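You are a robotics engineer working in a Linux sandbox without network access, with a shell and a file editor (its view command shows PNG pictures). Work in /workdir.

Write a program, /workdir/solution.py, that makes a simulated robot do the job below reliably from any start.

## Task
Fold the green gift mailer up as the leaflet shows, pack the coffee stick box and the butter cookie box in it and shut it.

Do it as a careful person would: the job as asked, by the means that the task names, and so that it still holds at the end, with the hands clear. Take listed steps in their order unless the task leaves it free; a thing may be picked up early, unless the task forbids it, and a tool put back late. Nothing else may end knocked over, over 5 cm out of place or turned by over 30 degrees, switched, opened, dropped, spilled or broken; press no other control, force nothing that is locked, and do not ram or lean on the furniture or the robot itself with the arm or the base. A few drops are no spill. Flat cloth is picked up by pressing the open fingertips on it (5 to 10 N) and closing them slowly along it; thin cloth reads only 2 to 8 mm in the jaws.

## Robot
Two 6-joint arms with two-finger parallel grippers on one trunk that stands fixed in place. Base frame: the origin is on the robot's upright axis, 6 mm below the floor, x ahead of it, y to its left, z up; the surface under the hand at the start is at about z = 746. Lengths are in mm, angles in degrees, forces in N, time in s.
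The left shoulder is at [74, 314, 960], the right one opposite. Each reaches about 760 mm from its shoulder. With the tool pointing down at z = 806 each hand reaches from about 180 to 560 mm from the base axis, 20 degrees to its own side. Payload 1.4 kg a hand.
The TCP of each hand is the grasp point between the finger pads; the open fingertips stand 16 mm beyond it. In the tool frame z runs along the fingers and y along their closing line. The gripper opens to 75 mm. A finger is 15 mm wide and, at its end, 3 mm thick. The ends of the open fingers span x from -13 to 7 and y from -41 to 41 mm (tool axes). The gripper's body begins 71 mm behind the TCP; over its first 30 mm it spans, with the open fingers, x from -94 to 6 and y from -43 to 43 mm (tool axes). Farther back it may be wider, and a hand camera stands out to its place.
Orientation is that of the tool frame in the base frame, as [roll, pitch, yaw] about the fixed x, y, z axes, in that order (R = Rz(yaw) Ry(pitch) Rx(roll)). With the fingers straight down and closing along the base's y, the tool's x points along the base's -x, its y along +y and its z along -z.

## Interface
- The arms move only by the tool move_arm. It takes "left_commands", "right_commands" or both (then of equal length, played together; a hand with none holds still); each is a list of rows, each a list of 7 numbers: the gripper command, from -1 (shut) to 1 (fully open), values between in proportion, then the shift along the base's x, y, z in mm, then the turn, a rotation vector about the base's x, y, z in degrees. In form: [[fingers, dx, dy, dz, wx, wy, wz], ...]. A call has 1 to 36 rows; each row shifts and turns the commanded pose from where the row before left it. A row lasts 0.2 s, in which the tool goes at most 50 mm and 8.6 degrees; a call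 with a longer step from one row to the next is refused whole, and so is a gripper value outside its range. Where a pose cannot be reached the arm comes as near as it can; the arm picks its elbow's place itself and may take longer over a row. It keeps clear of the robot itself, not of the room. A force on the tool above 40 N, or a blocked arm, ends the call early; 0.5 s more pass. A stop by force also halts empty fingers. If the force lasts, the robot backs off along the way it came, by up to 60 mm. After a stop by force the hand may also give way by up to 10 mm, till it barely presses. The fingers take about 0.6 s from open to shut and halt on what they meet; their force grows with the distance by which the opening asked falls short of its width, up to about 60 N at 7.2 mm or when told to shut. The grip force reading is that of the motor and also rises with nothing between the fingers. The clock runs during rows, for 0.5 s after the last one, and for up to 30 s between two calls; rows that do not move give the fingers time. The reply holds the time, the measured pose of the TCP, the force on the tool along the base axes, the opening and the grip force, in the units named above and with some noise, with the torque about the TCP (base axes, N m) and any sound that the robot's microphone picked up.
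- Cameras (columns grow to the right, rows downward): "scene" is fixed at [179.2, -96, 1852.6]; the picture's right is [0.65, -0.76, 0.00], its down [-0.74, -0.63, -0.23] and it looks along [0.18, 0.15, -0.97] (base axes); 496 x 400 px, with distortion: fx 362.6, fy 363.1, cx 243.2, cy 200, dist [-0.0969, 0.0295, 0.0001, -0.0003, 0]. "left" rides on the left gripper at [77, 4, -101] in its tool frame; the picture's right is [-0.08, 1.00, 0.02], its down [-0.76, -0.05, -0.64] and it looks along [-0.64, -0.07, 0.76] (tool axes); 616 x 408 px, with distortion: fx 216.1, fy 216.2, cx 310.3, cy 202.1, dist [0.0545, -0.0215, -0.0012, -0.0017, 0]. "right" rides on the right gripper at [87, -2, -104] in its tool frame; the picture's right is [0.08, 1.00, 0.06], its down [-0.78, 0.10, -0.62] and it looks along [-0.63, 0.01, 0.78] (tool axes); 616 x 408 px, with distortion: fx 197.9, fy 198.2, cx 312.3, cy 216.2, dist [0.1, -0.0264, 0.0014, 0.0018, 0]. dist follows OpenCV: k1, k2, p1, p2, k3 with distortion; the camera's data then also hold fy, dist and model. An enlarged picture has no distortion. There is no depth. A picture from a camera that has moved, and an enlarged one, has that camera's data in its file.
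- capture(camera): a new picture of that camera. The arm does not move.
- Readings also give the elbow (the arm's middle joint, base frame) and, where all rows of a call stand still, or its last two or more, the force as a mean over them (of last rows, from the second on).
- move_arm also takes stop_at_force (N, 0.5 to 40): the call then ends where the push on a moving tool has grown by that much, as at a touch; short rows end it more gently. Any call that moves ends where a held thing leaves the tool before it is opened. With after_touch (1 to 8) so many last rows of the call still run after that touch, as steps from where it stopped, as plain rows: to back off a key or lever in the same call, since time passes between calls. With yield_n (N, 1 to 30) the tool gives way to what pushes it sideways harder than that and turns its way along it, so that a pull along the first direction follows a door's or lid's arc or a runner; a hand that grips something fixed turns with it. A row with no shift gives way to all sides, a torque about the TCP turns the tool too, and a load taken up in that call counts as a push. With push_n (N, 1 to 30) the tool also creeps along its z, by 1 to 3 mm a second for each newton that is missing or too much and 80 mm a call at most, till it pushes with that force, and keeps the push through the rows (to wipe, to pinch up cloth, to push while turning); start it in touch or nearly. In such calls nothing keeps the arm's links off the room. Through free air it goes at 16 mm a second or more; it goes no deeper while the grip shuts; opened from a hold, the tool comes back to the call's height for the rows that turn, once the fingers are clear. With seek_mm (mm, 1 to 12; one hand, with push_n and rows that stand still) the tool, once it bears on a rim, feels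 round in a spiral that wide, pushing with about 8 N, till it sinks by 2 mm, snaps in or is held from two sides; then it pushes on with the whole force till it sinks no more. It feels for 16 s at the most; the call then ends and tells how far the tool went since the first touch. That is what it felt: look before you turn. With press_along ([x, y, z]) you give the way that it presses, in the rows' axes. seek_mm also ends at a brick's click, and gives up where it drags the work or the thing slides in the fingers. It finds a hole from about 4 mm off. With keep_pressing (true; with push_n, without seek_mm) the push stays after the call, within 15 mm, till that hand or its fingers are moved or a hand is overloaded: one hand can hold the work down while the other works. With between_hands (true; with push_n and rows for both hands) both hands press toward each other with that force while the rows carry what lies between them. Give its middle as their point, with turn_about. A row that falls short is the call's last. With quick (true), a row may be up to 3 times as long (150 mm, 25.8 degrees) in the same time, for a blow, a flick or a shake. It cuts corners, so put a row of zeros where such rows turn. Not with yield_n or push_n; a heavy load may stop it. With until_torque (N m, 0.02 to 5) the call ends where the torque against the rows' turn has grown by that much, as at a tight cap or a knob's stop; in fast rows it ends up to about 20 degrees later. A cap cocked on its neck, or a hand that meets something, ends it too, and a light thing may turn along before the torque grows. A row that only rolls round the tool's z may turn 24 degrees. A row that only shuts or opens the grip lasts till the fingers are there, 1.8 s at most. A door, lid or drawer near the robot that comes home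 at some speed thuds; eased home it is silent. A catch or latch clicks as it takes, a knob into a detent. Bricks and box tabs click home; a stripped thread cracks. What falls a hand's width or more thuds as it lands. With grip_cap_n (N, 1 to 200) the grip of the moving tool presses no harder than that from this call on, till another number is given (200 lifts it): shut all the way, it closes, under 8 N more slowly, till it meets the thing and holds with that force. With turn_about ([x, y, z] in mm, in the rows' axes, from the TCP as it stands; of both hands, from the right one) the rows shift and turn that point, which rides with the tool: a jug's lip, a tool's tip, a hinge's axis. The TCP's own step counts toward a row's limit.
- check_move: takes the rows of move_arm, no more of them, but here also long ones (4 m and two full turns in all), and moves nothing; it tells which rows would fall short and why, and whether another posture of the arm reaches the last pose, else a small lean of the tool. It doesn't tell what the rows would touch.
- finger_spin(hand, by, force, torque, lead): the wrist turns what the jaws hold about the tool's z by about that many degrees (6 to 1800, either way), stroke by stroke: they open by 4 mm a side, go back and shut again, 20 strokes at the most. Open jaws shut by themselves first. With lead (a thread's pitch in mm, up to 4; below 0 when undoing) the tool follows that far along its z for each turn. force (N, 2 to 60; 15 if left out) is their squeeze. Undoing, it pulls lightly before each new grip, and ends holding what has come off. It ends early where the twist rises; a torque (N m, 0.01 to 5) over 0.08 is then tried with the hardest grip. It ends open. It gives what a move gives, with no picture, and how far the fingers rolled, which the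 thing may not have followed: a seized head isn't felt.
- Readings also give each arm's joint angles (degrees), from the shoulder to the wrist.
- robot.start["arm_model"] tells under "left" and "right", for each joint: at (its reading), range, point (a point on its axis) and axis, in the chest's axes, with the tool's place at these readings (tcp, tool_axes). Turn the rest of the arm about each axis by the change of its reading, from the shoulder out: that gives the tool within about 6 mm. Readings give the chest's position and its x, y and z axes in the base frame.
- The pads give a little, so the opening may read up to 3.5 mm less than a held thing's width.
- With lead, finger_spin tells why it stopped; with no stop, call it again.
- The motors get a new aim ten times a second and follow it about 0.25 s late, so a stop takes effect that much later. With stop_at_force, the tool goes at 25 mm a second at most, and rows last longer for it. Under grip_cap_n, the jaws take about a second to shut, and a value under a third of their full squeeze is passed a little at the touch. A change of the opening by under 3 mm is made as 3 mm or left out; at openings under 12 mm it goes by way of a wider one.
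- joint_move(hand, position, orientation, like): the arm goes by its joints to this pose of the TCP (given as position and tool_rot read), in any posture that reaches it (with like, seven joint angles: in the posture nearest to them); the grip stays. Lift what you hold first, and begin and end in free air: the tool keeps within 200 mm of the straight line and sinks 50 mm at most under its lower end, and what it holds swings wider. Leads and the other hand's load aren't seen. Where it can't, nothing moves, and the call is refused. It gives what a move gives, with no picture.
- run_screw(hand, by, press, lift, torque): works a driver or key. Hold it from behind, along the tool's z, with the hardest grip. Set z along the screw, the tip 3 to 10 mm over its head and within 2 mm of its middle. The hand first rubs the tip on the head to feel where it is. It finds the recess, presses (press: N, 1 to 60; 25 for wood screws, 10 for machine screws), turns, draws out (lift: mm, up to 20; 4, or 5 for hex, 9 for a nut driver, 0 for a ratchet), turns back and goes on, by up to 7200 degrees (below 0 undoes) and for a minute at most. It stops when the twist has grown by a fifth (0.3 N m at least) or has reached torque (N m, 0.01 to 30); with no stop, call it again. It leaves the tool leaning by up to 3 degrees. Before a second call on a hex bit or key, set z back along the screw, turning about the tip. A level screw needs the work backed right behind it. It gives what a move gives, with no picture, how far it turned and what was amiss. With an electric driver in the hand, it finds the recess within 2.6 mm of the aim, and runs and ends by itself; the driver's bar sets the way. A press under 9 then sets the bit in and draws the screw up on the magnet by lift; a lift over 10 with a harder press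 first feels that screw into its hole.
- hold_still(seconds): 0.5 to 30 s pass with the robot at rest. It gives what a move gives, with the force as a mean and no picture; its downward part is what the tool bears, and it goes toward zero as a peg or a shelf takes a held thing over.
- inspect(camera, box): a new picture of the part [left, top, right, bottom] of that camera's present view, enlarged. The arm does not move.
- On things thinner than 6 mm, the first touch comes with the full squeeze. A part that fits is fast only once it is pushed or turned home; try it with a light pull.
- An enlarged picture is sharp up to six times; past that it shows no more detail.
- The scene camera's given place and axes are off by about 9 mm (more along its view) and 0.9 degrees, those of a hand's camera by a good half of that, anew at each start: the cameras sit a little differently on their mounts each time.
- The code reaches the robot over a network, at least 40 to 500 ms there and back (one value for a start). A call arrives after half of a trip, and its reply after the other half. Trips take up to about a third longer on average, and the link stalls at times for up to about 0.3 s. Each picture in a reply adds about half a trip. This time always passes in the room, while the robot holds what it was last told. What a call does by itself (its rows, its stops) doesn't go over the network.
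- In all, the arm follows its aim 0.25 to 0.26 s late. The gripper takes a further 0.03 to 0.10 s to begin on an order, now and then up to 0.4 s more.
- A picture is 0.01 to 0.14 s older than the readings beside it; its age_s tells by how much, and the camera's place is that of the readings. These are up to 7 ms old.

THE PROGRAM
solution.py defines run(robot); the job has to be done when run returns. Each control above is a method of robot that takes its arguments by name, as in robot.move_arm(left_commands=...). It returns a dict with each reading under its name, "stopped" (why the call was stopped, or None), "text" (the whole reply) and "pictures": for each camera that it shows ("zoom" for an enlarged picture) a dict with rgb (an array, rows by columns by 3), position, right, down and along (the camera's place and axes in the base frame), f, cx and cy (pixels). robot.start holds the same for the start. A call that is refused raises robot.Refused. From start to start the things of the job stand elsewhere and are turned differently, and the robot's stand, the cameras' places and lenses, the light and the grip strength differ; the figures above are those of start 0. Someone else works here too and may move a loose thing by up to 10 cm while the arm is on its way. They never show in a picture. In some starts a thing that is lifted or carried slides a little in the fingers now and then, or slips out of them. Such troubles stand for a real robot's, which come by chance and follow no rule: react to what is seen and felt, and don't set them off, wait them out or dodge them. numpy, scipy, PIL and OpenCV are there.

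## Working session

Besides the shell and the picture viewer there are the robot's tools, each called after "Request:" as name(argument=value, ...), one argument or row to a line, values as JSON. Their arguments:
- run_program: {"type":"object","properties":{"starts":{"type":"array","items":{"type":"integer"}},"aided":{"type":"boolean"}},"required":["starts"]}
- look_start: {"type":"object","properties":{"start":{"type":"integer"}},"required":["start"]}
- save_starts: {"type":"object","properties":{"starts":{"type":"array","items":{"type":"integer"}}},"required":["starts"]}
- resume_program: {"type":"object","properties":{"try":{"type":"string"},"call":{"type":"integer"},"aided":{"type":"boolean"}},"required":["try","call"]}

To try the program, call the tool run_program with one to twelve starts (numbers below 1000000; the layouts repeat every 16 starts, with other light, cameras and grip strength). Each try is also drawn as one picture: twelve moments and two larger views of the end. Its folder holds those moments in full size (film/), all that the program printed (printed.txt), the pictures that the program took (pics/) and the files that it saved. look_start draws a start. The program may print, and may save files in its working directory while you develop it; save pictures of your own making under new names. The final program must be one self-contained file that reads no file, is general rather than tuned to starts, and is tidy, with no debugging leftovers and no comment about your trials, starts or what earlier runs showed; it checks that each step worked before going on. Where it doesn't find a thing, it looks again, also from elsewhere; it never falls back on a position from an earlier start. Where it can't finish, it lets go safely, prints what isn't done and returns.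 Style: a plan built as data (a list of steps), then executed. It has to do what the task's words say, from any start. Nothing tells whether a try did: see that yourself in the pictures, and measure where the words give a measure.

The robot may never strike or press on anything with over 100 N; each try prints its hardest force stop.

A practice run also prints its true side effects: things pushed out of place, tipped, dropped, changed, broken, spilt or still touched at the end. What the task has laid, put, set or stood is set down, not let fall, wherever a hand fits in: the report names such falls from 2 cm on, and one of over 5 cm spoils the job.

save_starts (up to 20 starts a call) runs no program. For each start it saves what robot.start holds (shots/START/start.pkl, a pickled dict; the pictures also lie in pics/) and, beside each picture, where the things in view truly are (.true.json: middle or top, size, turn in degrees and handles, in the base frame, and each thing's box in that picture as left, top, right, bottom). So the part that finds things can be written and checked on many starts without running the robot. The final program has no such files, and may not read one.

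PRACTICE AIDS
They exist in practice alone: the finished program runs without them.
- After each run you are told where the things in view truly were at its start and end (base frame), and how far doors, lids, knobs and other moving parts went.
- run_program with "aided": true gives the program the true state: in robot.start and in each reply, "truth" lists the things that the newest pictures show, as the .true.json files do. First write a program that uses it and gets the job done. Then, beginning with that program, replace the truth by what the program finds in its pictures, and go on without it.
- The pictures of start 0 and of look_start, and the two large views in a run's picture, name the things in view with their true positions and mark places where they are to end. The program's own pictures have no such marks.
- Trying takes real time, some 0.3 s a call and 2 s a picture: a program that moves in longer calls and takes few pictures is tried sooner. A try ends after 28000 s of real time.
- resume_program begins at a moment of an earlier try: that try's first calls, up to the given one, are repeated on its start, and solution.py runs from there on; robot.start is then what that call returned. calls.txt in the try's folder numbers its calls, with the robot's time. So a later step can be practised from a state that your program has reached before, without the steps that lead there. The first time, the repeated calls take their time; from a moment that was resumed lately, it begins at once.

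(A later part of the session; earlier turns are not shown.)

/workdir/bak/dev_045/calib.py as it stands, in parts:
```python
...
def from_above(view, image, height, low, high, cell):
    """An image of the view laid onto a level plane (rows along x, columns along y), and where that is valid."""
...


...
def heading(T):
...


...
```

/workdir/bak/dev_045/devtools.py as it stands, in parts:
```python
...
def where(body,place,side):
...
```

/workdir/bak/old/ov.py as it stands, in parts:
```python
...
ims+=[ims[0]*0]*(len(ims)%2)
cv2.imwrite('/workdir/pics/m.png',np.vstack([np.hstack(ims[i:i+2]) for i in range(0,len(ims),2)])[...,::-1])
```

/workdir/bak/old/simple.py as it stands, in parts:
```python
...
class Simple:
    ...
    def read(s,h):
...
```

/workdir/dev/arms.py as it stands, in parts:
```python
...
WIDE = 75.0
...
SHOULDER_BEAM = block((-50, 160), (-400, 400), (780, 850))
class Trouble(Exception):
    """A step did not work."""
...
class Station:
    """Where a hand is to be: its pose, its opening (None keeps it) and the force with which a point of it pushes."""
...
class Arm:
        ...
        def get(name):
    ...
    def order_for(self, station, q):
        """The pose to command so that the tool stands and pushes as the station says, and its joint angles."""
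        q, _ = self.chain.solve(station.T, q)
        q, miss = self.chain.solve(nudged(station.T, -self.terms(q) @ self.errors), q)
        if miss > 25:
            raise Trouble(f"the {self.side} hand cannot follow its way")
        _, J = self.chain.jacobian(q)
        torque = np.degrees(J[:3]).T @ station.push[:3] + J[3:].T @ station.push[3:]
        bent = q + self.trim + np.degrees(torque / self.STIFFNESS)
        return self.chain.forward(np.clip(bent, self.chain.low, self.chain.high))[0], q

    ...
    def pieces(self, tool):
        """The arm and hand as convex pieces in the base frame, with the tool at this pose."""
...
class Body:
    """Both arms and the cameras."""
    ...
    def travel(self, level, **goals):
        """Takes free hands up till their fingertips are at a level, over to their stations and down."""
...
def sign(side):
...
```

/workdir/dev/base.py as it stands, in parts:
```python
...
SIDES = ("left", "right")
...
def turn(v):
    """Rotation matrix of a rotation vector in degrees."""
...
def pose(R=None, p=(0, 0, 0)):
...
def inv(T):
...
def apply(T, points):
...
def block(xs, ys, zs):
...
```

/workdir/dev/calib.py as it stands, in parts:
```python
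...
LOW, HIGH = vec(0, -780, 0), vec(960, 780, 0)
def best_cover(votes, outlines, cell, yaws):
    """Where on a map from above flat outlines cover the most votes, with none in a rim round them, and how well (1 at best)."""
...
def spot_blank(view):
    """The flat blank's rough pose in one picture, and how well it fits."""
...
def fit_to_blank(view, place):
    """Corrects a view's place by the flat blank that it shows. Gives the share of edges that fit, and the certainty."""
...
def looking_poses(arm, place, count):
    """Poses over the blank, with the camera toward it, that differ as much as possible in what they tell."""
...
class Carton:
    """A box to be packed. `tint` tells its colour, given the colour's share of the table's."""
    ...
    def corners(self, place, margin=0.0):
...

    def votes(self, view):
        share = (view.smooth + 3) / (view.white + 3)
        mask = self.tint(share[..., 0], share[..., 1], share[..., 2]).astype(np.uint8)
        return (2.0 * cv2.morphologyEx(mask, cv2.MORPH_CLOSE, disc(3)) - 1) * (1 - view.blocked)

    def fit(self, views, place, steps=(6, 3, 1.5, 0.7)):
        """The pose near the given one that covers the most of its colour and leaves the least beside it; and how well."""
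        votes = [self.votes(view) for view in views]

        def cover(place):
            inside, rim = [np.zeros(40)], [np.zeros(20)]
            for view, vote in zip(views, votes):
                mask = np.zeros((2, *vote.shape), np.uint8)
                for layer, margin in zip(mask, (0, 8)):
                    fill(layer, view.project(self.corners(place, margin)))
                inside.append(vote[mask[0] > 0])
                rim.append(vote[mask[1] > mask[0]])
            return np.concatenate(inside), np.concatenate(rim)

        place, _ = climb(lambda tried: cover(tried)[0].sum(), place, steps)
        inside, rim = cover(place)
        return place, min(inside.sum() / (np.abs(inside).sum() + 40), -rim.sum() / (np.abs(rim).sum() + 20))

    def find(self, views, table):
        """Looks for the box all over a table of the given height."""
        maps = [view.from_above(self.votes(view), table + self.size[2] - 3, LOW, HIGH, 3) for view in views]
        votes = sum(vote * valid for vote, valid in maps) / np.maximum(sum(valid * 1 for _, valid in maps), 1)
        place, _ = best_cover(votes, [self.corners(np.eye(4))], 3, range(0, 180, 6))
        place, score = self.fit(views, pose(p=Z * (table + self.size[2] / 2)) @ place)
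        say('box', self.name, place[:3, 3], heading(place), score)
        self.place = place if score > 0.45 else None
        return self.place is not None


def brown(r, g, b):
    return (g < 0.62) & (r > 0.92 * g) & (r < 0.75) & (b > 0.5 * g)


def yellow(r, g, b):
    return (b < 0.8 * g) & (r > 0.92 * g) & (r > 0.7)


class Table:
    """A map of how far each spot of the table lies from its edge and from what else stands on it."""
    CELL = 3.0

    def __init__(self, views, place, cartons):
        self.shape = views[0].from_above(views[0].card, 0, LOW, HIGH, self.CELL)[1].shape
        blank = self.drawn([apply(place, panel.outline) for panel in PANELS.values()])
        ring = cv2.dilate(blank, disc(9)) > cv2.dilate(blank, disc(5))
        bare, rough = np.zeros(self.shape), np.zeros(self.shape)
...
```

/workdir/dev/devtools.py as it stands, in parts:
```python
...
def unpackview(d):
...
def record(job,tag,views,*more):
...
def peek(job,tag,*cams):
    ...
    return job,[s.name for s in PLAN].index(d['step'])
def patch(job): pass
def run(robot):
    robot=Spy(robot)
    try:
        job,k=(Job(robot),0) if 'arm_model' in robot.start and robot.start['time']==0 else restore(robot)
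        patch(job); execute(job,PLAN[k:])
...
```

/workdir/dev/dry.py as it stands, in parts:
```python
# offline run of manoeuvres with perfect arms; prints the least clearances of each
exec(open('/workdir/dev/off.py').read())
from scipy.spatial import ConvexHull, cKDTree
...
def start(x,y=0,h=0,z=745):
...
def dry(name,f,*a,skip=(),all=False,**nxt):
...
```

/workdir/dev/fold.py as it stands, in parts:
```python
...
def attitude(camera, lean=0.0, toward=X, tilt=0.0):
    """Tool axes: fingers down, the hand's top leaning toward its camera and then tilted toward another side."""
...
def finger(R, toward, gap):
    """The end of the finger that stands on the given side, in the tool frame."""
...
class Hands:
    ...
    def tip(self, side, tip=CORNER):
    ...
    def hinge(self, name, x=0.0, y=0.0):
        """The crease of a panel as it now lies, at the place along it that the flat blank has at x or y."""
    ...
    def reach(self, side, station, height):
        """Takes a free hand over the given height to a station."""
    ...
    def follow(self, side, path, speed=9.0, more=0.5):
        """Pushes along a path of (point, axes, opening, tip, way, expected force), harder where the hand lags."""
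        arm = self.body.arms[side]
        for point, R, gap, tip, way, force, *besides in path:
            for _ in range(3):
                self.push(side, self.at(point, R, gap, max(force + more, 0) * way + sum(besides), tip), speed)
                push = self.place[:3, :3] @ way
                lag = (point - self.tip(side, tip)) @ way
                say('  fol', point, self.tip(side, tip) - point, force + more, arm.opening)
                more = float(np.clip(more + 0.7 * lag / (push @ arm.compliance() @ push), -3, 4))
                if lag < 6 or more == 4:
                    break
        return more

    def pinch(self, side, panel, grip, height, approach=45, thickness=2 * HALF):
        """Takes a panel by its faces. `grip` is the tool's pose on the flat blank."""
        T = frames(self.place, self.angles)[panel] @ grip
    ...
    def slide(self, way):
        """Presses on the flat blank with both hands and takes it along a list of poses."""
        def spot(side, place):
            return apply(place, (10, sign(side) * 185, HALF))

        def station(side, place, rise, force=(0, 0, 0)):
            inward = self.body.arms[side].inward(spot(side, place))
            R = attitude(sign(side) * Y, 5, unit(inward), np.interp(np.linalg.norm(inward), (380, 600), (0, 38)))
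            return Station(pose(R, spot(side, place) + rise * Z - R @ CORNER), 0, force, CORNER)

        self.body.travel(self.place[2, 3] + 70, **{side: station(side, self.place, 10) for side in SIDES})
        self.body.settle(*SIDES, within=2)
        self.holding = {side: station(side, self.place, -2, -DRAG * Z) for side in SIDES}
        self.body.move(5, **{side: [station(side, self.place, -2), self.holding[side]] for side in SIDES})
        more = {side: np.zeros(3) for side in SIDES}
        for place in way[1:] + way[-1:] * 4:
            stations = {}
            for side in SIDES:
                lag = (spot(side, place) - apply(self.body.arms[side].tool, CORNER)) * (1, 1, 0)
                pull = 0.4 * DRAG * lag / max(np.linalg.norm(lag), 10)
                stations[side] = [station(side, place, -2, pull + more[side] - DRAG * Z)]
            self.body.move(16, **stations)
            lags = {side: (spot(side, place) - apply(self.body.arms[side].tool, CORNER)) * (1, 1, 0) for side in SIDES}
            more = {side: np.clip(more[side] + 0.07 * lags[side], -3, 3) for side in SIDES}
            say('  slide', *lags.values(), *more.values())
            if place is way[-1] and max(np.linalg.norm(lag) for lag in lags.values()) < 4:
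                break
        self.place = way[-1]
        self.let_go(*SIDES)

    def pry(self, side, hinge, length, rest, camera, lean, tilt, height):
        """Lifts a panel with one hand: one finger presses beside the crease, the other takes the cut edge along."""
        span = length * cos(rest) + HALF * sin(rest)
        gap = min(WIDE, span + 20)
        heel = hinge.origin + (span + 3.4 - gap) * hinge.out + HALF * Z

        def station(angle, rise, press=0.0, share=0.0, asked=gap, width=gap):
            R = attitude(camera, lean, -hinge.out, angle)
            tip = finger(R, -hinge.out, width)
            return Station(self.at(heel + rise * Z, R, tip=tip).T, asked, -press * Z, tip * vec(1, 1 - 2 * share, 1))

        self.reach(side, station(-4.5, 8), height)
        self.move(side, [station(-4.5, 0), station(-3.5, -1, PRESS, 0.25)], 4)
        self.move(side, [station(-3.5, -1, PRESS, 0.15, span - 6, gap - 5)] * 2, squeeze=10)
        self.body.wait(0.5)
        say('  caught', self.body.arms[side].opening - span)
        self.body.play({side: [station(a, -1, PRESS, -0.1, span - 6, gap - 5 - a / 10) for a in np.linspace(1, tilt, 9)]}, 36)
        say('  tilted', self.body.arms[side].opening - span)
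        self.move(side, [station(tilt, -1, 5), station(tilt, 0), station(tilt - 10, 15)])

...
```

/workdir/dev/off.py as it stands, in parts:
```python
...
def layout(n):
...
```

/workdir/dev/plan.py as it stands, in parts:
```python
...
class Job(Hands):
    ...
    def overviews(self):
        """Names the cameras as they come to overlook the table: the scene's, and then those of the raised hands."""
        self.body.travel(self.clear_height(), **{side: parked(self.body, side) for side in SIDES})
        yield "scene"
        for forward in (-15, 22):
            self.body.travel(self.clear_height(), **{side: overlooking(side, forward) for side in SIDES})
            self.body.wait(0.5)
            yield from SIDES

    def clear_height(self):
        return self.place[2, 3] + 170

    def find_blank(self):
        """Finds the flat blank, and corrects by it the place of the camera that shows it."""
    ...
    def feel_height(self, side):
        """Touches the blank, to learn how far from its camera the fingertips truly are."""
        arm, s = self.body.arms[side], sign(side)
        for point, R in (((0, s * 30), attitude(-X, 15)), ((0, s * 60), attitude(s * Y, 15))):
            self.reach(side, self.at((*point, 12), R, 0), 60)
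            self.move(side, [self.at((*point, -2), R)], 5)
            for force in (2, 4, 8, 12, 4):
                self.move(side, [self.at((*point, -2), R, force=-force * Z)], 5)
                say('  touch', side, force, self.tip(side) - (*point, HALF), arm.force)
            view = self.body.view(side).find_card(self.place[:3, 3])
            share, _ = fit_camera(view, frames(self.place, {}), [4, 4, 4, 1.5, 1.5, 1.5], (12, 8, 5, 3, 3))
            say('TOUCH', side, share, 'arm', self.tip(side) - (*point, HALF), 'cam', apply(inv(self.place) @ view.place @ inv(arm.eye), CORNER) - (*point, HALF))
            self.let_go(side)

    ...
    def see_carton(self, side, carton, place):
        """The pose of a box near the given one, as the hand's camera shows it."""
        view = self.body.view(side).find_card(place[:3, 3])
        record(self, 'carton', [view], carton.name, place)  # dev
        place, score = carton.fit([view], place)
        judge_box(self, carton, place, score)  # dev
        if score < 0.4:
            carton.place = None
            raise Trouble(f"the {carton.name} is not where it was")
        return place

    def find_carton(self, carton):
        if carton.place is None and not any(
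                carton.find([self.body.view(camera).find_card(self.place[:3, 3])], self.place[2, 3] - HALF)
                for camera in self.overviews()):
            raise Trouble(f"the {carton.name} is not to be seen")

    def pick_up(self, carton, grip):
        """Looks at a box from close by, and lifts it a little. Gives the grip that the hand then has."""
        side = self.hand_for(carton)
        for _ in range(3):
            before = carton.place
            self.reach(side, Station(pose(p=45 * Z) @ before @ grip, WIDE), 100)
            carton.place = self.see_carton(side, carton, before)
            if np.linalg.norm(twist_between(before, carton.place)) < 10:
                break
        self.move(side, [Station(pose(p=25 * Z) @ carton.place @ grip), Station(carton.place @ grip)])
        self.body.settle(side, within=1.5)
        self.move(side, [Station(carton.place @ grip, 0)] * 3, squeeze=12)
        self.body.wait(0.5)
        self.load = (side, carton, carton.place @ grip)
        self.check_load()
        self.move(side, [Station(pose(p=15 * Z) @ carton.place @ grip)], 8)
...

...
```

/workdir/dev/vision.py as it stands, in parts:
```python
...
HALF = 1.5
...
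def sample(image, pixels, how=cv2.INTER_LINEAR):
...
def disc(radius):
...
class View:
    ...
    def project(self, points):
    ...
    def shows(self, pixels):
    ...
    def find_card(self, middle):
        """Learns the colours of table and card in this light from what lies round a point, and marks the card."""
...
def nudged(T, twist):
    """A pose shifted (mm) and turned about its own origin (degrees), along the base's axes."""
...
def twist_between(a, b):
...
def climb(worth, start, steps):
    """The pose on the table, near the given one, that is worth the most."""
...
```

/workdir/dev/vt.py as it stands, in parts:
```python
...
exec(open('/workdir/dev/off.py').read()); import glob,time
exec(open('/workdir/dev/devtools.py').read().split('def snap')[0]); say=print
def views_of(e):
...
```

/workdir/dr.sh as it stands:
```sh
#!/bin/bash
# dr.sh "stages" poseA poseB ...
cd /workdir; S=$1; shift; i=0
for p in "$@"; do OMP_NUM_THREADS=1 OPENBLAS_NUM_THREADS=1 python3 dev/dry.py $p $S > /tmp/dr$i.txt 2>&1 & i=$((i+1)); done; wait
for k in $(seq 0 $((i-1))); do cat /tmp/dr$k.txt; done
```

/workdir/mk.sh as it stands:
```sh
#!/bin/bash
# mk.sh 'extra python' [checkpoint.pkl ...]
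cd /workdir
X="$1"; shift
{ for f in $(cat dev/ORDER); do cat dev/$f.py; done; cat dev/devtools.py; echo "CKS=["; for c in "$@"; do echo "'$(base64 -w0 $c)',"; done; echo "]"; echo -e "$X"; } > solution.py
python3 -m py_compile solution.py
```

```bash
cd /workdir && ls -l --time-style=full-iso runs/048*/out.txt | cut -c30- && cat > o.sh <<'E'
#!/bin/bash
# o.sh RUN_start [grep -v pattern] [from-line pattern]
cd /workdir; sed -E 's/  +/ /g; s/\[ /[/g; s/ \]/]/g' runs/$1/out.txt | sed -n "/${3:-.}/,\$p" | grep -Ev "${2:-^$}" | cut -c1-200
E
chmod +x o.sh; ./o.sh 048_start7 ' cal '; for s in 0 2 9; do echo == $s; ./o.sh 048_start$s ' cal |STEP'; done
```

```text
 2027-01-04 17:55:20.604217313 +0000 runs/048_start0/out.txt
 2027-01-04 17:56:02.194726689 +0000 runs/048_start2/out.txt
 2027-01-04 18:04:20.218747695 +0000 runs/048_start7/out.txt
 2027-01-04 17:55:35.552632815 +0000 runs/048_start9/out.txt
[1] STEP 0 find the blank try 1 time 1.2 real 1
[4] blank scene 0.91 [478.2 193.5 744.] 12.29
[5] STEP 1 get to know the left arm try 1 time 6.2 real 6
[22] eyes [5.6 4.4 -3.4] [8.1 5. -6.4]
[22] misfits [1. 1.4 0.8 0.7 0.6]
[25] blank scene 0.9 [478.3 193.4 744.] 12.29
[26] STEP 2 get to know the right arm try 1 time 51.3 real 49
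[41] misfits [1.8 1.1 0.8 1.8 1.3]
[44] blank scene 0.9 [478.1 193.5 744.] 12.29
[45] STEP 3 survey the table try 1 time 92.4 real 86
[55] box coffee stick box [549.7 510.7 752.] 91.16 0.82
[55] box butter cookie box [535.5 -141.7 752.] 25.84 0.66
[55] goal [440. 12.] 0.0 drift [0.9 -0.8] crowding 5.81
[56] STEP 4 get the coffee box out of the way try 1 time 107.2 real 100
[57] STEP 5 get the cookie box out of the way try 1 time 108.7 real 100
[57] aside cookie [495. -350.] 60.0 106.89
[62] BOX butter 0.56 [-9.2 -339.5 8.] err [-6.4 -0.6 0. 0.] 0
[68] load 42.4
[69] load 42.4
[72] load 42.4
[77] BOX butter 0.57 [-105.8 -536.3 8.] err [-2.8 -1.9 0. -0.2] 0
[78] STEP 6 slide the blank before the robot try 1 time 141.0 real 135
[81] blank scene 0.91 [478.1 193.5 744.] 12.29
[81] off [-37.3 -182.3 -12.3]
[87] slide [0.2 2.6 0.] [1.2 0.5 0.] [0. 0.2 0.] [0.1 0. 0.]
[88] slide [1.3 -1. 0.] [-0.5 -2.9 0.] [0.1 0.1 0.] [0. -0.2 0.]
[89] slide [-1.1 0.9 0.] [-0.8 -2.3 0.] [0. 0.2 0.] [-0. -0.3 0.]
[90] slide [0.7 -0.1 0.] [-1.8 -4. 0.] [0.1 0.2 0.] [-0.1 -0.6 0.]
[91] slide [-0. -0.5 0.] [-1.3 -4.1 0.] [0.1 0.1 0.] [-0.2 -0.9 0.]
[92] slide [-0. 0.4 0.] [-1.4 -3.5 0.] [0.1 0.2 0.] [-0.3 -1.1 0.]
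[93] slide [1.4 1.7 0.] [-1.2 -2. 0.] [0.2 0.3 0.] [-0.4 -1.3 0.]
[94] slide [0.7 3. 0.] [0.1 -0.6 0.] [0.2 0.5 0.] [-0.4 -1.3 0.]
[95] slide [1.5 0.5 0.] [-0.1 -1.8 0.] [0.3 0.5 0.] [-0.4 -1.4 0.]
[96] slide [0.6 1.9 0.] [-0.4 0.2 0.] [0.4 0.6 0.] [-0.4 -1.4 0.]
[97] slide [0.6 -0.2 0.] [0.1 -0.8 0.] [0.4 0.6 0.] [-0.4 -1.5 0.]
[98] slide [0.3 -1.7 0.] [-0.9 -0.8 0.] [0.4 0.5 0.] [-0.5 -1.5 0.]
[99] slide [0.5 -1.2 0.] [0.5 0.8 0.] [0.5 0.4 0.] [-0.5 -1.5 0.]
[100] slide [0.8 -1.4 0.] [0.4 0.6 0.] [0.5 0.3 0.] [-0.4 -1.4 0.]
[101] slide [-0.3 -2.2 0.] [0. 0.2 0.] [0.5 0.2 0.] [-0.4 -1.4 0.]
[107] blank scene 0.9 [453.2 35.3 744.] 2.72
[107] off [-12.3 -24.1 -2.7]
[108] STEP 6 slide the blank before the robot try 2 time 187.5 real 208
[111] blank scene 0.92 [453.1 35.4 744.] 2.71
[111] off [-12.3 -24.1 -2.7]
[119] slide [0.1 -1.4 0.] [0.4 -0.8 0.] [0. -0.1 0.] [0. -0.1 0.]
[120] slide [0.5 -0.7 0.] [1.6 -0.1 0.] [0. -0.1 0.] [0.1 -0.1 0.]
[121] slide [-0.1 -1.7 0.] [0.7 -0.9 0.] [0. -0.3 0.] [0.2 -0.1 0.]
[126] blank scene 0.89 [445.4 17.7 744.] 1.03
[126] off [-4.6 -6.6 -1.]
[127] STEP 7 calibrate the left arm try 1 time 217.1 real 245
[161] eyes [-1.3 -0.3 1.5] [1.3 0.3 -1.5] [-1.4 -0.5 1.6]
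[161] misfits [3.7 1.7 1.6 2.2 2.6 2. 3.5 1.4 2. 3.1 1.3]
[167] touch left 2 [-1.8 1.2 -0.8] [-1.1 0.4 3.3]
[168] touch left 4 [-2.8 0.2 -1.3] [0.1 0.6 3.5]
[169] touch left 8 [-3.1 0.4 -2.2] [-2.5 2.5 6.8]
[170] touch left 12 [-3.4 0.4 -3.1] [0.5 0.3 10.4]
[171] touch left 4 [-1.6 1.5 -0.9] [4. -2. 3.7]
[172] TOUCH left 0.87 arm [-1.6 1.5 -0.9] cam [-1.9 1. -1.]
[180] touch left 2 [0.5 0.4 -1.1] [-4.8 1. 2.9]
[181] touch left 4 [-0.1 -0.6 -1.8] [-5. 1.6 4.4]
[182] touch left 8 [0.2 0.3 -2.1] [3.3 -1.6 9.6]
[183] touch left 12 [-0.5 0.7 -3.3] [-3.4 0.7 12.4]
[184] touch left 4 [-0.4 -1.5 -1.1] [4.7 -1.4 4.5]
[185] TOUCH left 0.87 arm [-0.4 -1.5 -1.1] cam [0.6 -0.4 -0.7]
[190] blank scene 0.91 [445.4 17.7 744.] 1.02
[191] STEP 8 calibrate the right arm try 1 time 323.1 real 351
[226] eyes [3.3 -4.6 0.9] [4.9 -4.2 -1.]
[226] misfits [2.5 2.4 2.7 2.5 5.8 4.1 2.4 3.1 2.1 2.3 1.8]
[230] touch right 2 [1.5 -1.7 -2.1] [-1.6 -1.7 3.8]
[231] touch right 4 [1.2 -1.7 -2.3] [-1.3 -0.2 3.7]
[232] touch right 8 [0.4 -1.6 -3.5] [0.6 1.1 12.3]
[233] touch right 12 [0.2 -2. -4.1] [-1.8 -0.9 12.7]
[234] touch right 4 [1.2 -1.2 -2.2] [-2.6 -1.7 5.7]
[235] TOUCH right 0.81 arm [1.2 -1.2 -2.2] cam [-0.1 -0.7 -0.9]
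[241] touch right 2 [-0.1 0.3 -2.] [-2.5 -0.8 2.9]
[242] touch right 4 [-0.2 0.8 -2.] [2.4 1. 3.9]
[243] touch right 8 [-0.3 0.7 -2.9] [2.9 0.7 8.9]
[244] touch right 12 [-0.6 -0.3 -3.6] [1. -0.8 11.9]
[245] touch right 4 [-0.6 1.6 -1.9] [5. 1.6 6.3]
[246] TOUCH right 0.83 arm [-0.6 1.6 -1.9] cam [-0.2 1.2 -1.2]
[251] blank scene 0.91 [445.4 17.8 744.] 1.03
[252] STEP 9 lift the edge of the left back ear try 1 time 429.1 real 456
[262] caught 13.9
[263] tilted -2.9
[270] LOOK 0.88 moved [-0.2 -6.2 0.6] err [-0. 0.1 0. -0.1] Lbe 20/20
[271] STEP 10 lift the edge of the right back ear try 1 time 458.8 real 489
[279] caught 13.3
[280] tilted -6.0
[287] LOOK 0.89 moved [1. -1.4 -0.2] err [0.9 -0.7 0. -0.1] Rbe 0/0
[288] STEP 10 lift the edge of the right back ear try 2 time 485.0 real 520
[297] caught 9.7
[298] tilted -5.6
[305] LOOK 0.91 moved [0.7 -1. -0.3] err [0.4 -0.9 0. -0.] Rbe 0/0
[306] STEP 10 lift the edge of the right back ear try 3 time 513.0 real 551
[316] caught 13.29
[317] tilted -3.91
[324] LOOK 0.9 moved [0.2 2.3 -0.6] err [0.2 -0.5 0. -0.1] Rbe 12/13
[325] STEP 11 lift the edge of the front wall try 1 time 541.1 real 582
[332] caught 8.4
[333] tilted -3.6
[340] LOOK 0.89 moved [0.5 -0.2 0.2] err [-0.7 -0.2 0. -0.1] front 12/11
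[341] STEP 11 lift the edge of the front wall try 2 time 567.9 real 612
[350] caught 5.62
[351] tilted -4.28
[358] LOOK 0.89 moved [2.3 -0. 0.2] err [-0.4 0. 0. 0.] front 22/21
[359] STEP 12 fold the front wall up try 1 time 597.5 real 644
[359] STOPPED
[359] END real 644
== 0
[4] blank scene 0.93 [463.7 96.3 744.] 11.93
[22] eyes [2.5 0.5 -7.1] [2.2 0.6 -6.8]
[22] misfits [2.3 2.1 1.3 1.2 1.5]
[25] blank scene 0.93 [463.8 96.1 744.] 11.94
[43] eyes [1.2 2. 0.9] [1.3 2.4 0.9]
[43] misfits [0.8 1.2 0.6 1.2 1.1]
[46] blank scene 0.93 [463.7 96.4 744.] 11.93
[57] box coffee stick box [291. 492. 752.] 90.0 -0.2
[68] box coffee stick box [290.3 501.7 752.] 91.2 -0.28
[79] box coffee stick box [174. -489. 752.] 66.0 -0.99
[80] END real 104
== 2
[4] blank scene 0.9 [302.6 22.4 744.] -19.18
[23] eyes [-4. -3. 3.6] [-4.2 -3. 3.7] [-4.6 -2.7 4.4]
[23] misfits [5.6 3.4 3.2 5.3 5.]
[23] TROUBLE the left hand cannot follow its way
[26] PEEK trouble moved [-0.1 0. 0. -0.] tilt 0 
[28] TROUBLE the left hand cannot follow its way
[31] PEEK trouble moved [-0. 0. 0. -0.] tilt 0 
[47] eyes [0.1 0. -0.2] [0. -0. 0.] [-0.4 0.2 0.6]
[47] misfits [6.1 4.2 3.3 3.1 7.6]
[50] blank scene 0.91 [302.6 22.4 744.] -19.18
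[66] misfits [1.5 1.4 2.3 1.3 1.]
[69] blank scene 0.91 [302.6 22.5 744.] -19.18
[80] box coffee stick box [375. 346.5 752.] 67.48 0.65
[80] box butter cookie box [367.5 -252. 752.] 14.68 0.82
[80] goal [372. 0.] 0.0 drift [-21.1 0.7] crowding 0.0
[81] aside coffee [395. 330.] 0.0 5.0
[86] BOX coffee 0.09 [-37.9 326.8 8.] err [-8.9 2.1 0. -2.2] 0
[86] TROUBLE the coffee stick box is not where it was
[89] PEEK trouble moved [-0.2 0.1 0. -0.1] tilt 0 
[89] STOPPED
[89] END real 139
== 9
[4] blank scene 0.89 [385.2 -91.5 744.] -46.04
[21] eyes [-7.8 -2.1 2.2]
[21] misfits [1. 1.1 1. 0.9 0.4]
[24] blank scene 0.9 [385.1 -91.4 744.] -46.04
[42] eyes [-1.9 -4.6 3.] [0.5 -4.8 -0.1]
[42] misfits [2.5 1.5 2.9 2.2 1.1]
[45] blank scene 0.9 [385.2 -91.5 744.] -46.04
[56] box coffee stick box [117. -398.3 752.] 89.4 0.18
[67] box coffee stick box [117. -398.2 752.] 89.68 0.21
[78] box coffee stick box [117. -399.7 752.] 89.4 0.24
[79] END real 120
```

```bash
cd /workdir && cat > dev/lg.py <<'E'
# helpers for run logs
exec(open('/workdir/dev/off.py').read())
_say=say; exec(open('/workdir/dev/devtools.py').read()); say=print
def log(r): return pickle.load(open(f'/workdir/runs/{r}/log.pkl','rb'))
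def views(e):
    vs=[unpackview(d) for d in e['views']]
    return [v.find_card(e['place'][:3,3]) for v in vs]
def bright(im): return np.ascontiguousarray((255*(im/255)**0.7).astype('uint8'))
def sheet(ims,n,w=400,out='/workdir/pics/m.png',labels=None,h=None):
    h=h or int(w*0.68); T=[]
    for k,im in enumerate(ims):
        s=min(w/im.shape[1],h/im.shape[0]); t=np.zeros((h,w,3),'uint8'); r=cv2.resize(im,None,fx=s,fy=s,interpolation=cv2.INTER_AREA if s<1 else cv2.INTER_CUBIC)[:h,:w]; t[:r.shape[0],:r.shape[1]]=r
        if labels: cv2.putText(t,str(labels[k]),(4,14),0,0.5,(0,255,255),1)
        T.append(t)
    T+=[T[0]*0]*(-len(T)%n)
    cv2.imwrite(out,np.vstack([np.hstack(T[i:i+n]) for i in range(0,len(T),n)])[...,::-1])
def truebox(e,name):
    t=e['truth'].get(name); return t and e['corr']@pose(turn(Z*t['yaw']),t['centre'])
E
cat > v.py <<'E'
# v.py NCOL WIDTH RUN:n[,n..][:cam] ...  pictures recorded at these calls
exec(open('/workdir/dev/lg.py').read())
ims,L=[],[]
for a in sys.argv[3:]:
    r,ns,*c=a.split(':')
    for e in log(r):
        if str(e['n']) in ns.split(',') or e['tag'] in ns.split(','):
            for k,d in enumerate(e['views']):
                if not c or str(k) in c[0]: ims.append(bright(unpackview(d).rgb)); L.append(f"{r.split('start')[1]} {e['n']} {e['tag']}")
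sheet(ims,int(sys.argv[1]),int(sys.argv[2]),labels=L)
E
python3 v.py 5 380 048_start0:57 048_start9:56 048_start2:80,86 048_start7:62,77
```

```text
(no output)
```

View /workdir/pics/m.png

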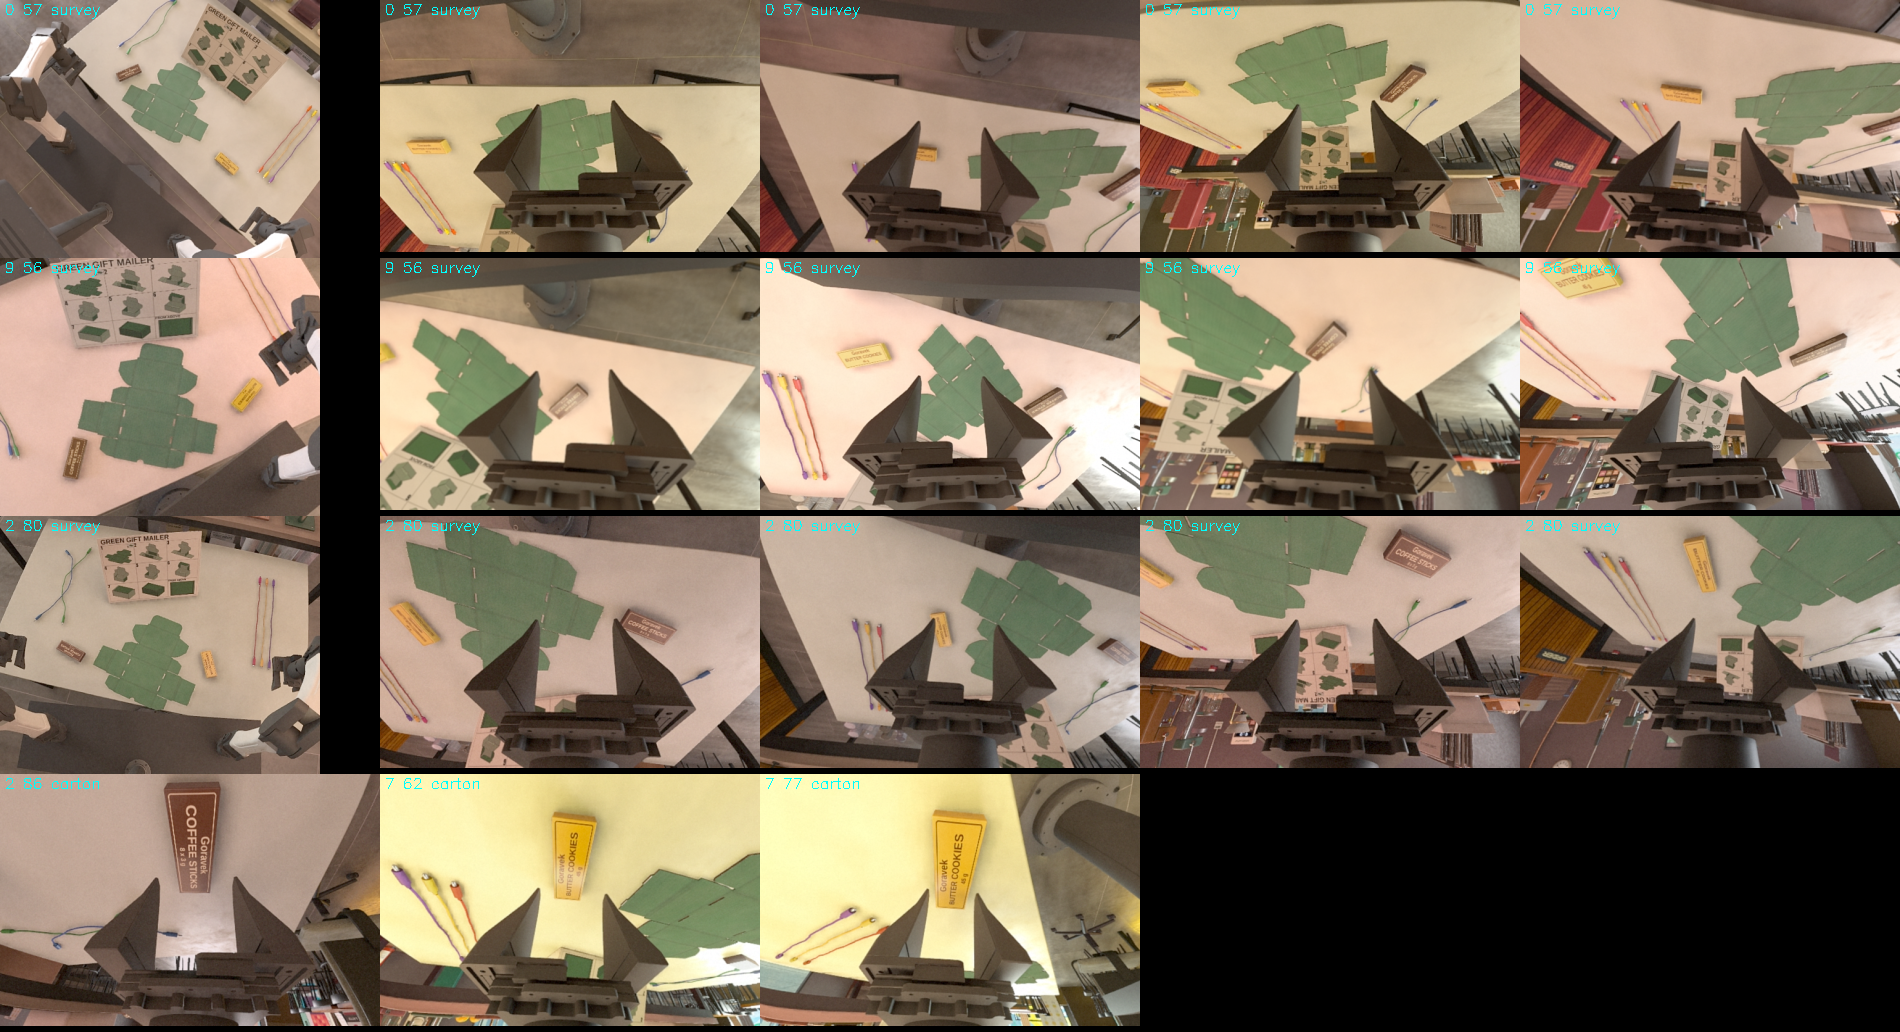

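```bash
cd /workdir && python3 - <<'E'
p='dev/calib.py'; s=open(p).read()
a=s.index("    def votes(self, view):"); b=s.index("class Table:")
s=s[:a]+'''    def votes(self, view):
        around = cv2.morphologyEx(view.smooth, cv2.MORPH_CLOSE, np.ones((101, 101)))
        share = (view.smooth + 3) / (around + 3)
        mask = self.tint(share[..., 0], share[..., 1], share[..., 2]).astype(np.uint8)
        mask = cv2.morphologyEx(mask & ~cv2.dilate(view.card, disc(1)), cv2.MORPH_CLOSE, disc(2))
        return (2.0 * mask - 1) * (1 - view.blocked)

    def outline_fit(self, views, place):
        """For each of the box's four sides, how well the pictures show an edge there with nothing beyond it (up to 1)."""
        scores, counts = np.zeros(4), np.full(4, 0.5)
        for view in views:
            pixels = view.project(self.corners(place))
            a = cv2.convexHull(pixels.astype(np.float32), returnPoints=False)[:, 0]
            b, share = np.roll(a, -1), np.linspace(0.1, 0.9, 9)[:, None, None]
            a, b = a[a // 2 != b // 2], b[a // 2 != b // 2]
            along = pixels[b] - pixels[a]
            normal = along[:, ::-1] * (1, -1) / (np.linalg.norm(along, axis=1)[:, None] + 1e-6)
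            lines = [pixels[a] + share * along + step * normal for step in (-1.3, 1.3, 3.9, 6.5)]
            steps = np.linalg.norm(np.diff([np.log(sample(view.smooth, line) + 12) for line in lines], axis=0), axis=-1)
            seen = view.shows(lines[0]) & view.shows(lines[-1])
            sides = np.where(a // 4 == b // 4, a // 4, 2 + a // 2 % 2)
            scores += np.bincount(sides, ((steps[0] - steps[1:].max(0)) / (steps.max(0) + 0.06) * seen).sum(0), 4)
            counts += np.bincount(sides, seen.sum(0), 4)
        return scores / counts

    def fit(self, views, place):
        """The pose near the given one at which the box's outline fits the pictures best, and how well its weakest side does."""
        def worth(tried):
            return self.outline_fit(views, tried).sum()

        for shifts in (block((0,), range(-12, 13, 2), range(-8, 9, 2)), block(range(-20, 21), (0,), (0,))):
            place = max((place @ pose(turn(Z * yaw), (x, y, 0)) for x, y, yaw in shifts), key=worth)
        place, _ = climb(worth, place, (2, 1, 0.5))
        return place, self.outline_fit(views, place).min()

    def find(self, views, table):
        """Looks for the box all over a table of the given height."""
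        maps = [view.from_above(self.votes(view), table + self.size[2] - 5, LOW, HIGH, 3) for view in views]
        votes = sum(vote * valid for vote, valid in maps) / np.maximum(sum(valid * 1 for _, valid in maps), 1)
        place, cover = best_cover(votes, [self.corners(np.eye(4), 2)], 3, range(0, 180, 6))
        place, score = self.fit(views, pose(p=Z * (table + self.size[2] / 2)) @ place)
        say('box', self.name, place[:3, 3], heading(place), cover, score)
        self.place = place if cover > 0.4 and score > 0.1 else None
        return self.place is not None


def brown(r, g, b):
    return (g < 0.72) & (r < 0.85) & (b > 0.6 * r)


def yellow(r, g, b):
    return b < 0.75 * r


'''+s[b:]
open(p,'w').write(s)
E
cat > /tmp/b1.py <<'E'
exec(open('/workdir/dev/lg.py').read())
import glob
CS=[Carton('coffee stick box',(125,46,19),brown),Carton('butter cookie box',(115,44,19),yellow)]
last=[]
def say(*a): last[:]=a
def err(P,Q): return np.r_[apply(inv(P),Q[:3,3])[:2],(heading(Q)-heading(P)+90)%180-90]
np.set_printoptions(precision=2)
for r in sorted(sum([glob.glob(f'/workdir/runs/{a}') for a in sys.argv[1:] if a!='s'],[])):
    r=r.split('/')[-1]; seen=0
    for e in log(r):
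        if e['tag']=='survey' and not seen:
            vs=views(e); seen=1
            for c in CS:
                out=[]
                for V in [vs]+[[v] for v in vs]:
                    ok=c.find(V,742.5); Q=pose(turn(Z*last[3]),last[2]); d=err(truebox(e,c.name),Q)
                    out.append(f"{'+' if ok else '-'}{np.linalg.norm(d):.0f}({last[4]:.2f},{last[5]:.2f})")
                print(r,c.name[:3],*out)
        if e['tag']=='carton':
            c=[c for c in CS if c.name==e['more'][0]][0]; vs=views(e); Q,sc=c.fit(vs,e['more'][1]); P=truebox(e,c.name)
            print(r,e['n'],c.name[:3],err(P,Q) if P is not None else None,c.outline_fit(vs,Q),'false',np.array([c.fit(vs,e['more'][1]@pose(p=d))[1] for d in ((30,0,0),(-30,0,0),(0,25,0),(50,50,0))]))
if 's' in sys.argv:
  for m in range(48):
    st,_,_=layout(m); _,P0,T=layout(m%16)
    class R: start=st
    b=Body(R); v=b.cameras['scene']
    for a in b.arms.values(): v.block(a.pieces(a.tool)+[SHOULDER_BEAM],5)
    P,sc=spot_blank(v); sh,_=fit_to_blank(v,P); out=[]
    for c in CS:
        t=T.get(c.name)
        if not t: continue
        B=P@inv(P0)@pose(turn(Z*t['yaw']),t['centre'])
        if v.shows(v.project(c.corners(B,10))[None]).all():
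            ok=c.find([v],742.5); d=err(B,pose(turn(Z*last[3]),last[2])); out.append(f"{c.name[:3]}{'+' if ok else '-'}{np.linalg.norm(d):.0f}({last[4]:.2f},{last[5]:.2f})")
    print(m,*out,end=' | ')
E
python3 /tmp/b1.py '048*' s
```

```text
048_start0 cof -1054(0.53,0.00) +2(0.71,0.57) -440(0.60,0.00) -1072(0.61,-0.04) -403(0.66,-0.26) -546(0.59,0.00)
048_start0 but +3(0.78,0.38) +664(0.91,0.17) +3(0.76,0.27) -631(0.49,-0.24) -664(0.68,0.06) +2(0.75,0.44)
048_start2 cof +2(0.67,0.27) +1(0.79,0.23) +17(0.72,0.18) -662(0.59,-0.02) +2(0.65,0.47) -351(0.62,-0.21)
048_start2 but +1(0.84,0.22) +2(0.88,0.26) +1(0.79,0.16) -1(0.63,0.00) -730(0.44,-0.06) +1(0.89,0.24)
048_start2 86 cof [-6.47 -0.72 -0.57] [0.   0.78 0.62 0.68] false [-0.04  0.   -0.07 -0.04]
048_start7 cof -994(0.57,-0.06) +3(0.70,0.40) -442(0.59,-0.12) -314(0.60,-0.01) +5(0.57,0.60) -1053(0.55,-0.02)
048_start7 but +657(0.68,0.40) -664(0.87,-0.52) -661(0.67,0.00) -654(0.64,0.00) +0(0.69,0.48) +2(0.63,0.12)
048_start7 62 but [-1.08 -0.53 -0.75] [0.59 0.79 0.51 0.58] false [-0.03  0.   -0.08 -0.06]
048_start7 77 but [-3.39 -2.15 -0.39] [0.67 0.78 0.58 0.59] false [-0.11  0.    0.09 -0.  ]
048_start9 cof +0(0.56,0.50) -253(0.55,-0.14) -352(0.65,-0.00) -345(0.63,-0.03) +1(0.76,0.32) -29(0.60,0.04)
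048_start9 but +2(0.67,0.30) -581(0.87,-0.44) -1159(0.34,-0.04) +1(0.83,0.25) -457(0.38,0.17) +2(0.55,0.33)
0 cof+1(0.70,0.58) but+665(0.92,0.18) | 1 cof-1074(0.49,-0.02) | 2 but+2(0.88,0.26) | 3 cof-293(0.57,-0.27) but+3(0.89,0.59) | 4 cof-314(0.58,-0.06) | 5 but+2(0.84,0.56) | 6 | 7 cof+4(0.70,0.39) but-665(0.87,-0.49) | 8 cof+2(0.62,0.64) | 9 | 10 | 11 cof+3(0.76,0.45) but+5(0.88,0.15) | 12 | 13 but+2(0.87,0.30) | 14 cof+2(0.83,0.22) but+4(0.89,0.16) | 15 but+2(0.69,0.56) | 16 | 17 | 18 | 19 but+5(0.85,0.28) | 20 cof-273(0.55,-0.07) | 21 cof+2(0.86,0.59) but+3(0.83,0.14) | 22 cof+2(0.73,0.50) | 23 cof+4(0.77,0.20) but+4(0.90,0.40) | 24 cof-271(0.55,-0.06) | 25 cof+1(0.78,0.54) | 26 but-2(0.87,0.01) | 27 cof+3(0.88,0.58) but+1(0.89,0.29) | 28 cof+2(0.72,0.53) but+1(0.90,0.31) | 29 cof+2(0.69,0.69) but-665(0.88,-0.47) | 30 cof+3(0.82,0.54) but+5(0.90,0.20) | 31 cof+1(0.72,0.57) | 32 cof+2(0.67,0.60) | 33 cof+3(0.87,0.25) | 34 cof-316(0.56,0.00) | 35 cof+1(0.66,0.72) | 36 cof+29(0.63,0.20) | 37 but+1(0.90,0.38) | 38 cof+2(0.60,0.47) | 39 cof+3(0.75,0.38) but+3(0.88,0.16) | 40 cof-254(0.59,-0.03) | 41 cof+1(0.71,0.61) | 42 but+2(0.88,0.12) | 43 | 44 but+1(0.88,0.30) | 45 but+2(0.89,0.24) | 46 cof+1(0.78,0.21) but+3(0.91,0.37) | 47 cof-268(0.60,-0.33) | 
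```

```bash
cd /workdir && python3 - <<'E'
p='dev/calib.py'; s=open(p).read()
s=s.replace("return (g < 0.72) & (r < 0.85) & (b > 0.6 * r)","return (g < 0.7) & (r < 0.78)").replace("return b < 0.75 * r","return (b < 0.75 * r) & (r > 0.74)")
s=s.replace("        return (2.0 * mask - 1) * (1 - view.blocked)\n","        return (2.0 * mask - 1) * (1 - view.blocked) * (around[..., 0] > 0.6 * view.white[0])\n")
a=s.index("        place, cover = best_cover(votes, [self.c"); b=s.index("def brown")
s=s[:a]+'''        for _ in range(3):
            place, cover = best_cover(votes, [self.corners(np.eye(4), 2)], 3, range(0, 180, 6))
            cv2.circle(votes, np.round((place[:3, 3] - LOW)[1::-1] / 3).astype(int), 15, 0, -1)
            place, score = self.fit(views, pose(p=Z * (table + self.size[2] / 2)) @ place)
            say('box', self.name, place[:3, 3], heading(place), cover, score)
            if cover > 0.4 and score > 0 and cover + score > 0.85:
                self.place = place
                return True
        return False


'''+s[b:]
open(p,'w').write(s)
E
python3 /tmp/b1.py '048*' s
```

```text
048_start0 cof +1(0.52,0.69) +2(0.73,0.57) -1149(0.48,-0.05) +42(0.69,0.19) +1(0.62,0.79) -546(0.53,0.00)
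048_start0 but +2(0.79,0.38) +2(0.81,0.16) +2(0.76,0.28) -234(0.22,0.00) +2(0.75,0.30) +2(0.84,0.44)
048_start2 cof +2(0.65,0.27) +1(0.83,0.23) +17(0.67,0.18) -528(0.54,-0.17) +2(0.65,0.47) -1158(0.55,-0.01)
048_start2 but +1(0.83,0.23) +2(0.86,0.25) +1(0.84,0.16) -1(0.28,0.00) -619(0.22,0.00) +1(0.86,0.20)
048_start2 86 cof [-6.47 -0.72 -0.57] [0.   0.78 0.62 0.68] false [-0.04  0.   -0.07 -0.04]
048_start7 cof +3(0.59,0.52) +3(0.78,0.40) +6(0.58,0.31) -340(0.34,-0.19) +5(0.59,0.60) -1052(0.47,-0.05)
048_start7 but +1(0.65,0.27) -230(0.34,0.22) -257(0.21,0.00) -487(0.21,-0.09) +0(0.69,0.48) -2(0.32,0.13)
048_start7 62 but [-1.08 -0.53 -0.75] [0.59 0.79 0.51 0.58] false [-0.03  0.   -0.08 -0.06]
048_start7 77 but [-3.39 -2.15 -0.39] [0.67 0.78 0.58 0.59] false [-0.11  0.    0.09 -0.  ]
048_start9 cof +0(0.62,0.50) +1(0.82,0.43) -848(0.57,-0.13) -603(0.54,-0.04) +1(0.75,0.31) -620(0.54,-0.01)
048_start9 but +2(0.66,0.30) +1(0.45,0.45) -713(0.18,0.00) +1(0.84,0.25) -786(0.22,0.21) +2(0.55,0.33)
0 cof+2(0.73,0.59) but+3(0.82,0.11) | 1 cof+5(0.86,0.19) | 2 but+2(0.86,0.26) | 3 cof-1073(0.57,-0.10) but+3(0.89,0.59) | 4 cof+2(0.76,0.36) | 5 but+2(0.72,0.56) | 6 | 7 cof+4(0.78,0.39) but-233(0.36,0.18) | 8 cof+2(0.87,0.64) | 9 | 10 | 11 cof+3(0.82,0.45) but+5(0.85,0.15) | 12 | 13 but+2(0.87,0.30) | 14 cof+2(0.84,0.22) but+4(0.80,0.18) | 15 but+2(0.64,0.56) | 16 | 17 | 18 | 19 but+5(0.83,0.28) | 20 cof+3(0.69,0.43) | 21 cof+2(0.88,0.58) but+3(0.81,0.14) | 22 cof+2(0.74,0.50) | 23 cof+4(0.78,0.21) but+4(0.76,0.42) | 24 cof+1(0.84,0.74) | 25 cof+1(0.84,0.54) | 26 but-538(0.47,-0.09) | 27 cof+3(0.90,0.58) but+1(0.81,0.28) | 28 cof+2(0.75,0.53) but+1(0.88,0.32) | 29 cof+2(0.69,0.69) but+3(0.84,0.42) | 30 cof+3(0.88,0.54) but+6(0.88,0.20) | 31 cof+1(0.76,0.57) | 32 cof+2(0.76,0.60) |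 33 cof+3(0.88,0.25) | 34 cof+2(0.65,0.67) | 35 cof-1128(0.49,-0.70) | 36 cof+3(0.68,0.61) | 37 but+1(0.90,0.37) | 38 cof+2(0.74,0.47) | 39 cof+3(0.78,0.38) but+3(0.89,0.16) | 40 cof+3(0.78,0.58) | 41 cof+1(0.74,0.62) | 42 but+2(0.86,0.12) | 43 | 44 but+1(0.86,0.29) | 45 but+2(0.89,0.24) | 46 cof+1(0.81,0.21) but+3(0.73,0.35) | 47 cof-347(0.56,-0.20) | 
```

```bash
cd /workdir && sed -i 's/return (b < 0.75 \* r) & (r > 0.74)/return (b < 0.8 * r) \& (r > 0.74)/' dev/calib.py && python3 - <<'E'
p='/workdir/dev/plan.py'; s=open(p).read()
s=s.replace("        if score < 0.4:\n            carton.place = None","        if score < 0.15:\n            carton.place = None")
a=s.index("        if carton.place is None and not any("); b=s.index("    def pick_up")
s=s[:a]+'''        if carton.place is None:
            views = [self.body.view(camera).find_card(self.place[:3, 3]) for camera in self.overviews()]
            record(self, 'refind', views)  # dev
            if not carton.find(views, self.place[2, 3] - HALF):
                raise Trouble(f"the {carton.name} is not to be seen")

'''+s[b:]
s=s.replace("self.reach(side, Station(pose(p=45 * Z) @ before @ grip, WIDE), 100)","self.reach(side, Station(before @ pose(p=(20 * np.sign(grip[0, 0]), 0, 55)) @ grip, WIDE), 100)")
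open(p,'w').write(s)
E
cat > /tmp/k1.py <<'E'
__name__='x'; exec(open('/workdir/dev/dry.py').read())
for m in map(int,sys.argv[1:]):
    st,P,T=layout(m); j=start(*P[:2,3],heading(P),744); print(m)
    class R: start=st
    j.body=Body(R)
    dry('park',lambda:next(j.overviews()))
    for s in SIDES:
        for T in looking_poses(j.body.arms[s],j.place,5): dry('cal',lambda:j.body.travel(829,**{s:Station(T,WIDE)}))
        dry('park',lambda:next(j.overviews()))
    dry('over',lambda:list(j.overviews()))
    G=pose(p=(np.clip(P[0,3],360,440),0,744)); tw=twist_between(j.place,G)
    dry('slide',j.slide,[nudged(j.place,tw*k) for k in np.linspace(0,1,8)]); dry('park',lambda:next(j.overviews()))
E
export OMP_NUM_THREADS=1 OPENBLAS_NUM_THREADS=1; python3 /tmp/k1.py 0 1 2 3 4 5 6 7 > /tmp/a.txt & python3 /tmp/k1.py 8 9 10 11 12 13 14 15 > /tmp/b.txt; wait; cat /tmp/a.txt /tmp/b.txt
```

```text
0
  over: joint 3 (r:overviews j3)
1
  over: joint 3 (l:overviews j3)
2
  park: joint 1 (l:overviews j3)
  over: joint 3 (r:overviews j3)
3
  over: joint 3 (l:overviews j3)
4
  park: joint 2 (l:overviews j3)
  over: joint 3 (l:overviews j3)
5
  park: joint 1 (l:overviews j3)
  over: joint 3 (r:overviews j3)
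6
  park: joint 2 (r:overviews j3)
  over: joint 3 (l:overviews j3)
7
  over: joint 3 (r:overviews j3)
8
  over: joint 3 (l:overviews j3)
9
  over: joint 3 (r:overviews j3)
10
  over: joint 3 (l:overviews j3)
11
  over: joint 3 (r:overviews j3)
12
  over: joint 3 (r:overviews j3)
13
  park: joint 2 (l:overviews j3)
  over: joint 3 (r:overviews j3)
14
  park: joint -1 (r:overviews j3)
  over: joint 3 (r:overviews j3)
15
  over: joint 3 (l:overviews j3)
```

```bash
cd /workdir && python3 - <<'E'
p='/workdir/dev/plan.py'; s=open(p).read()
s=s.replace('''    def clear_height(self):
        return self.place[2, 3] + 170

''','').replace("self.clear_height()","self.place[2, 3] + 100")
s=s.replace("for force in (2, 4, 8, 12, 4):","for force in (6, 3):").replace("                say('  touch', side, force, self.tip(side) - (*point, HALF), arm.force)\n","")
open(p,'w').write(s)
p='/workdir/dev/arms.py'; s=open(p).read()
s=s.replace("if miss > 25:","if miss > 50:")
open(p,'w').write(s)
p='/workdir/dev/fold.py'; s=open(p).read()
s=s.replace("        say('  caught', self.body.arms[side].opening - span)\n","        say('  caught', self.body.arms[side].opening - span, *[self.tip(side, finger(attitude(camera, lean), w * hinge.out, self.body.arms[side].opening)) - heel for w in (-1, 1)])\n        peek(self, 'caught', side)  # dev\n")
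s=s.replace("        say('  tilted', self.body.arms[side].opening - span)\n","        say('  tilted', self.body.arms[side].opening - span, *[self.tip(side, finger(attitude(camera, lean), w * hinge.out, self.body.arms[side].opening)) - heel for w in (-1, 1)])\n        peek(self, 'tilted', side)  # dev\n")
s=s.replace("            say('  slide', *lags.values(), *more.values())\n","")
open(p,'w').write(s)
p='/workdir/dev/devtools.py'; s=open(p).read()
s=s.replace("def patch(job): pass","def patch(job): pass\n_print=print\ndef print(*a,**k):\n    if k: _print(*a,**k)\n    elif 'Trouble' not in a[0]: say(*[str(x)[:60] for x in a])")
open(p,'w').write(s)
p='/workdir/dev/lg.py'; s=open(p).read()
s=s.replace("; say=print","; say=print=_print"); open(p,'w').write(s)
E
./mk.sh 'MAX_TROUBLE=1;MAX_TRY={"side wall":1,"shut":1}'
```

```text
(no output)
```

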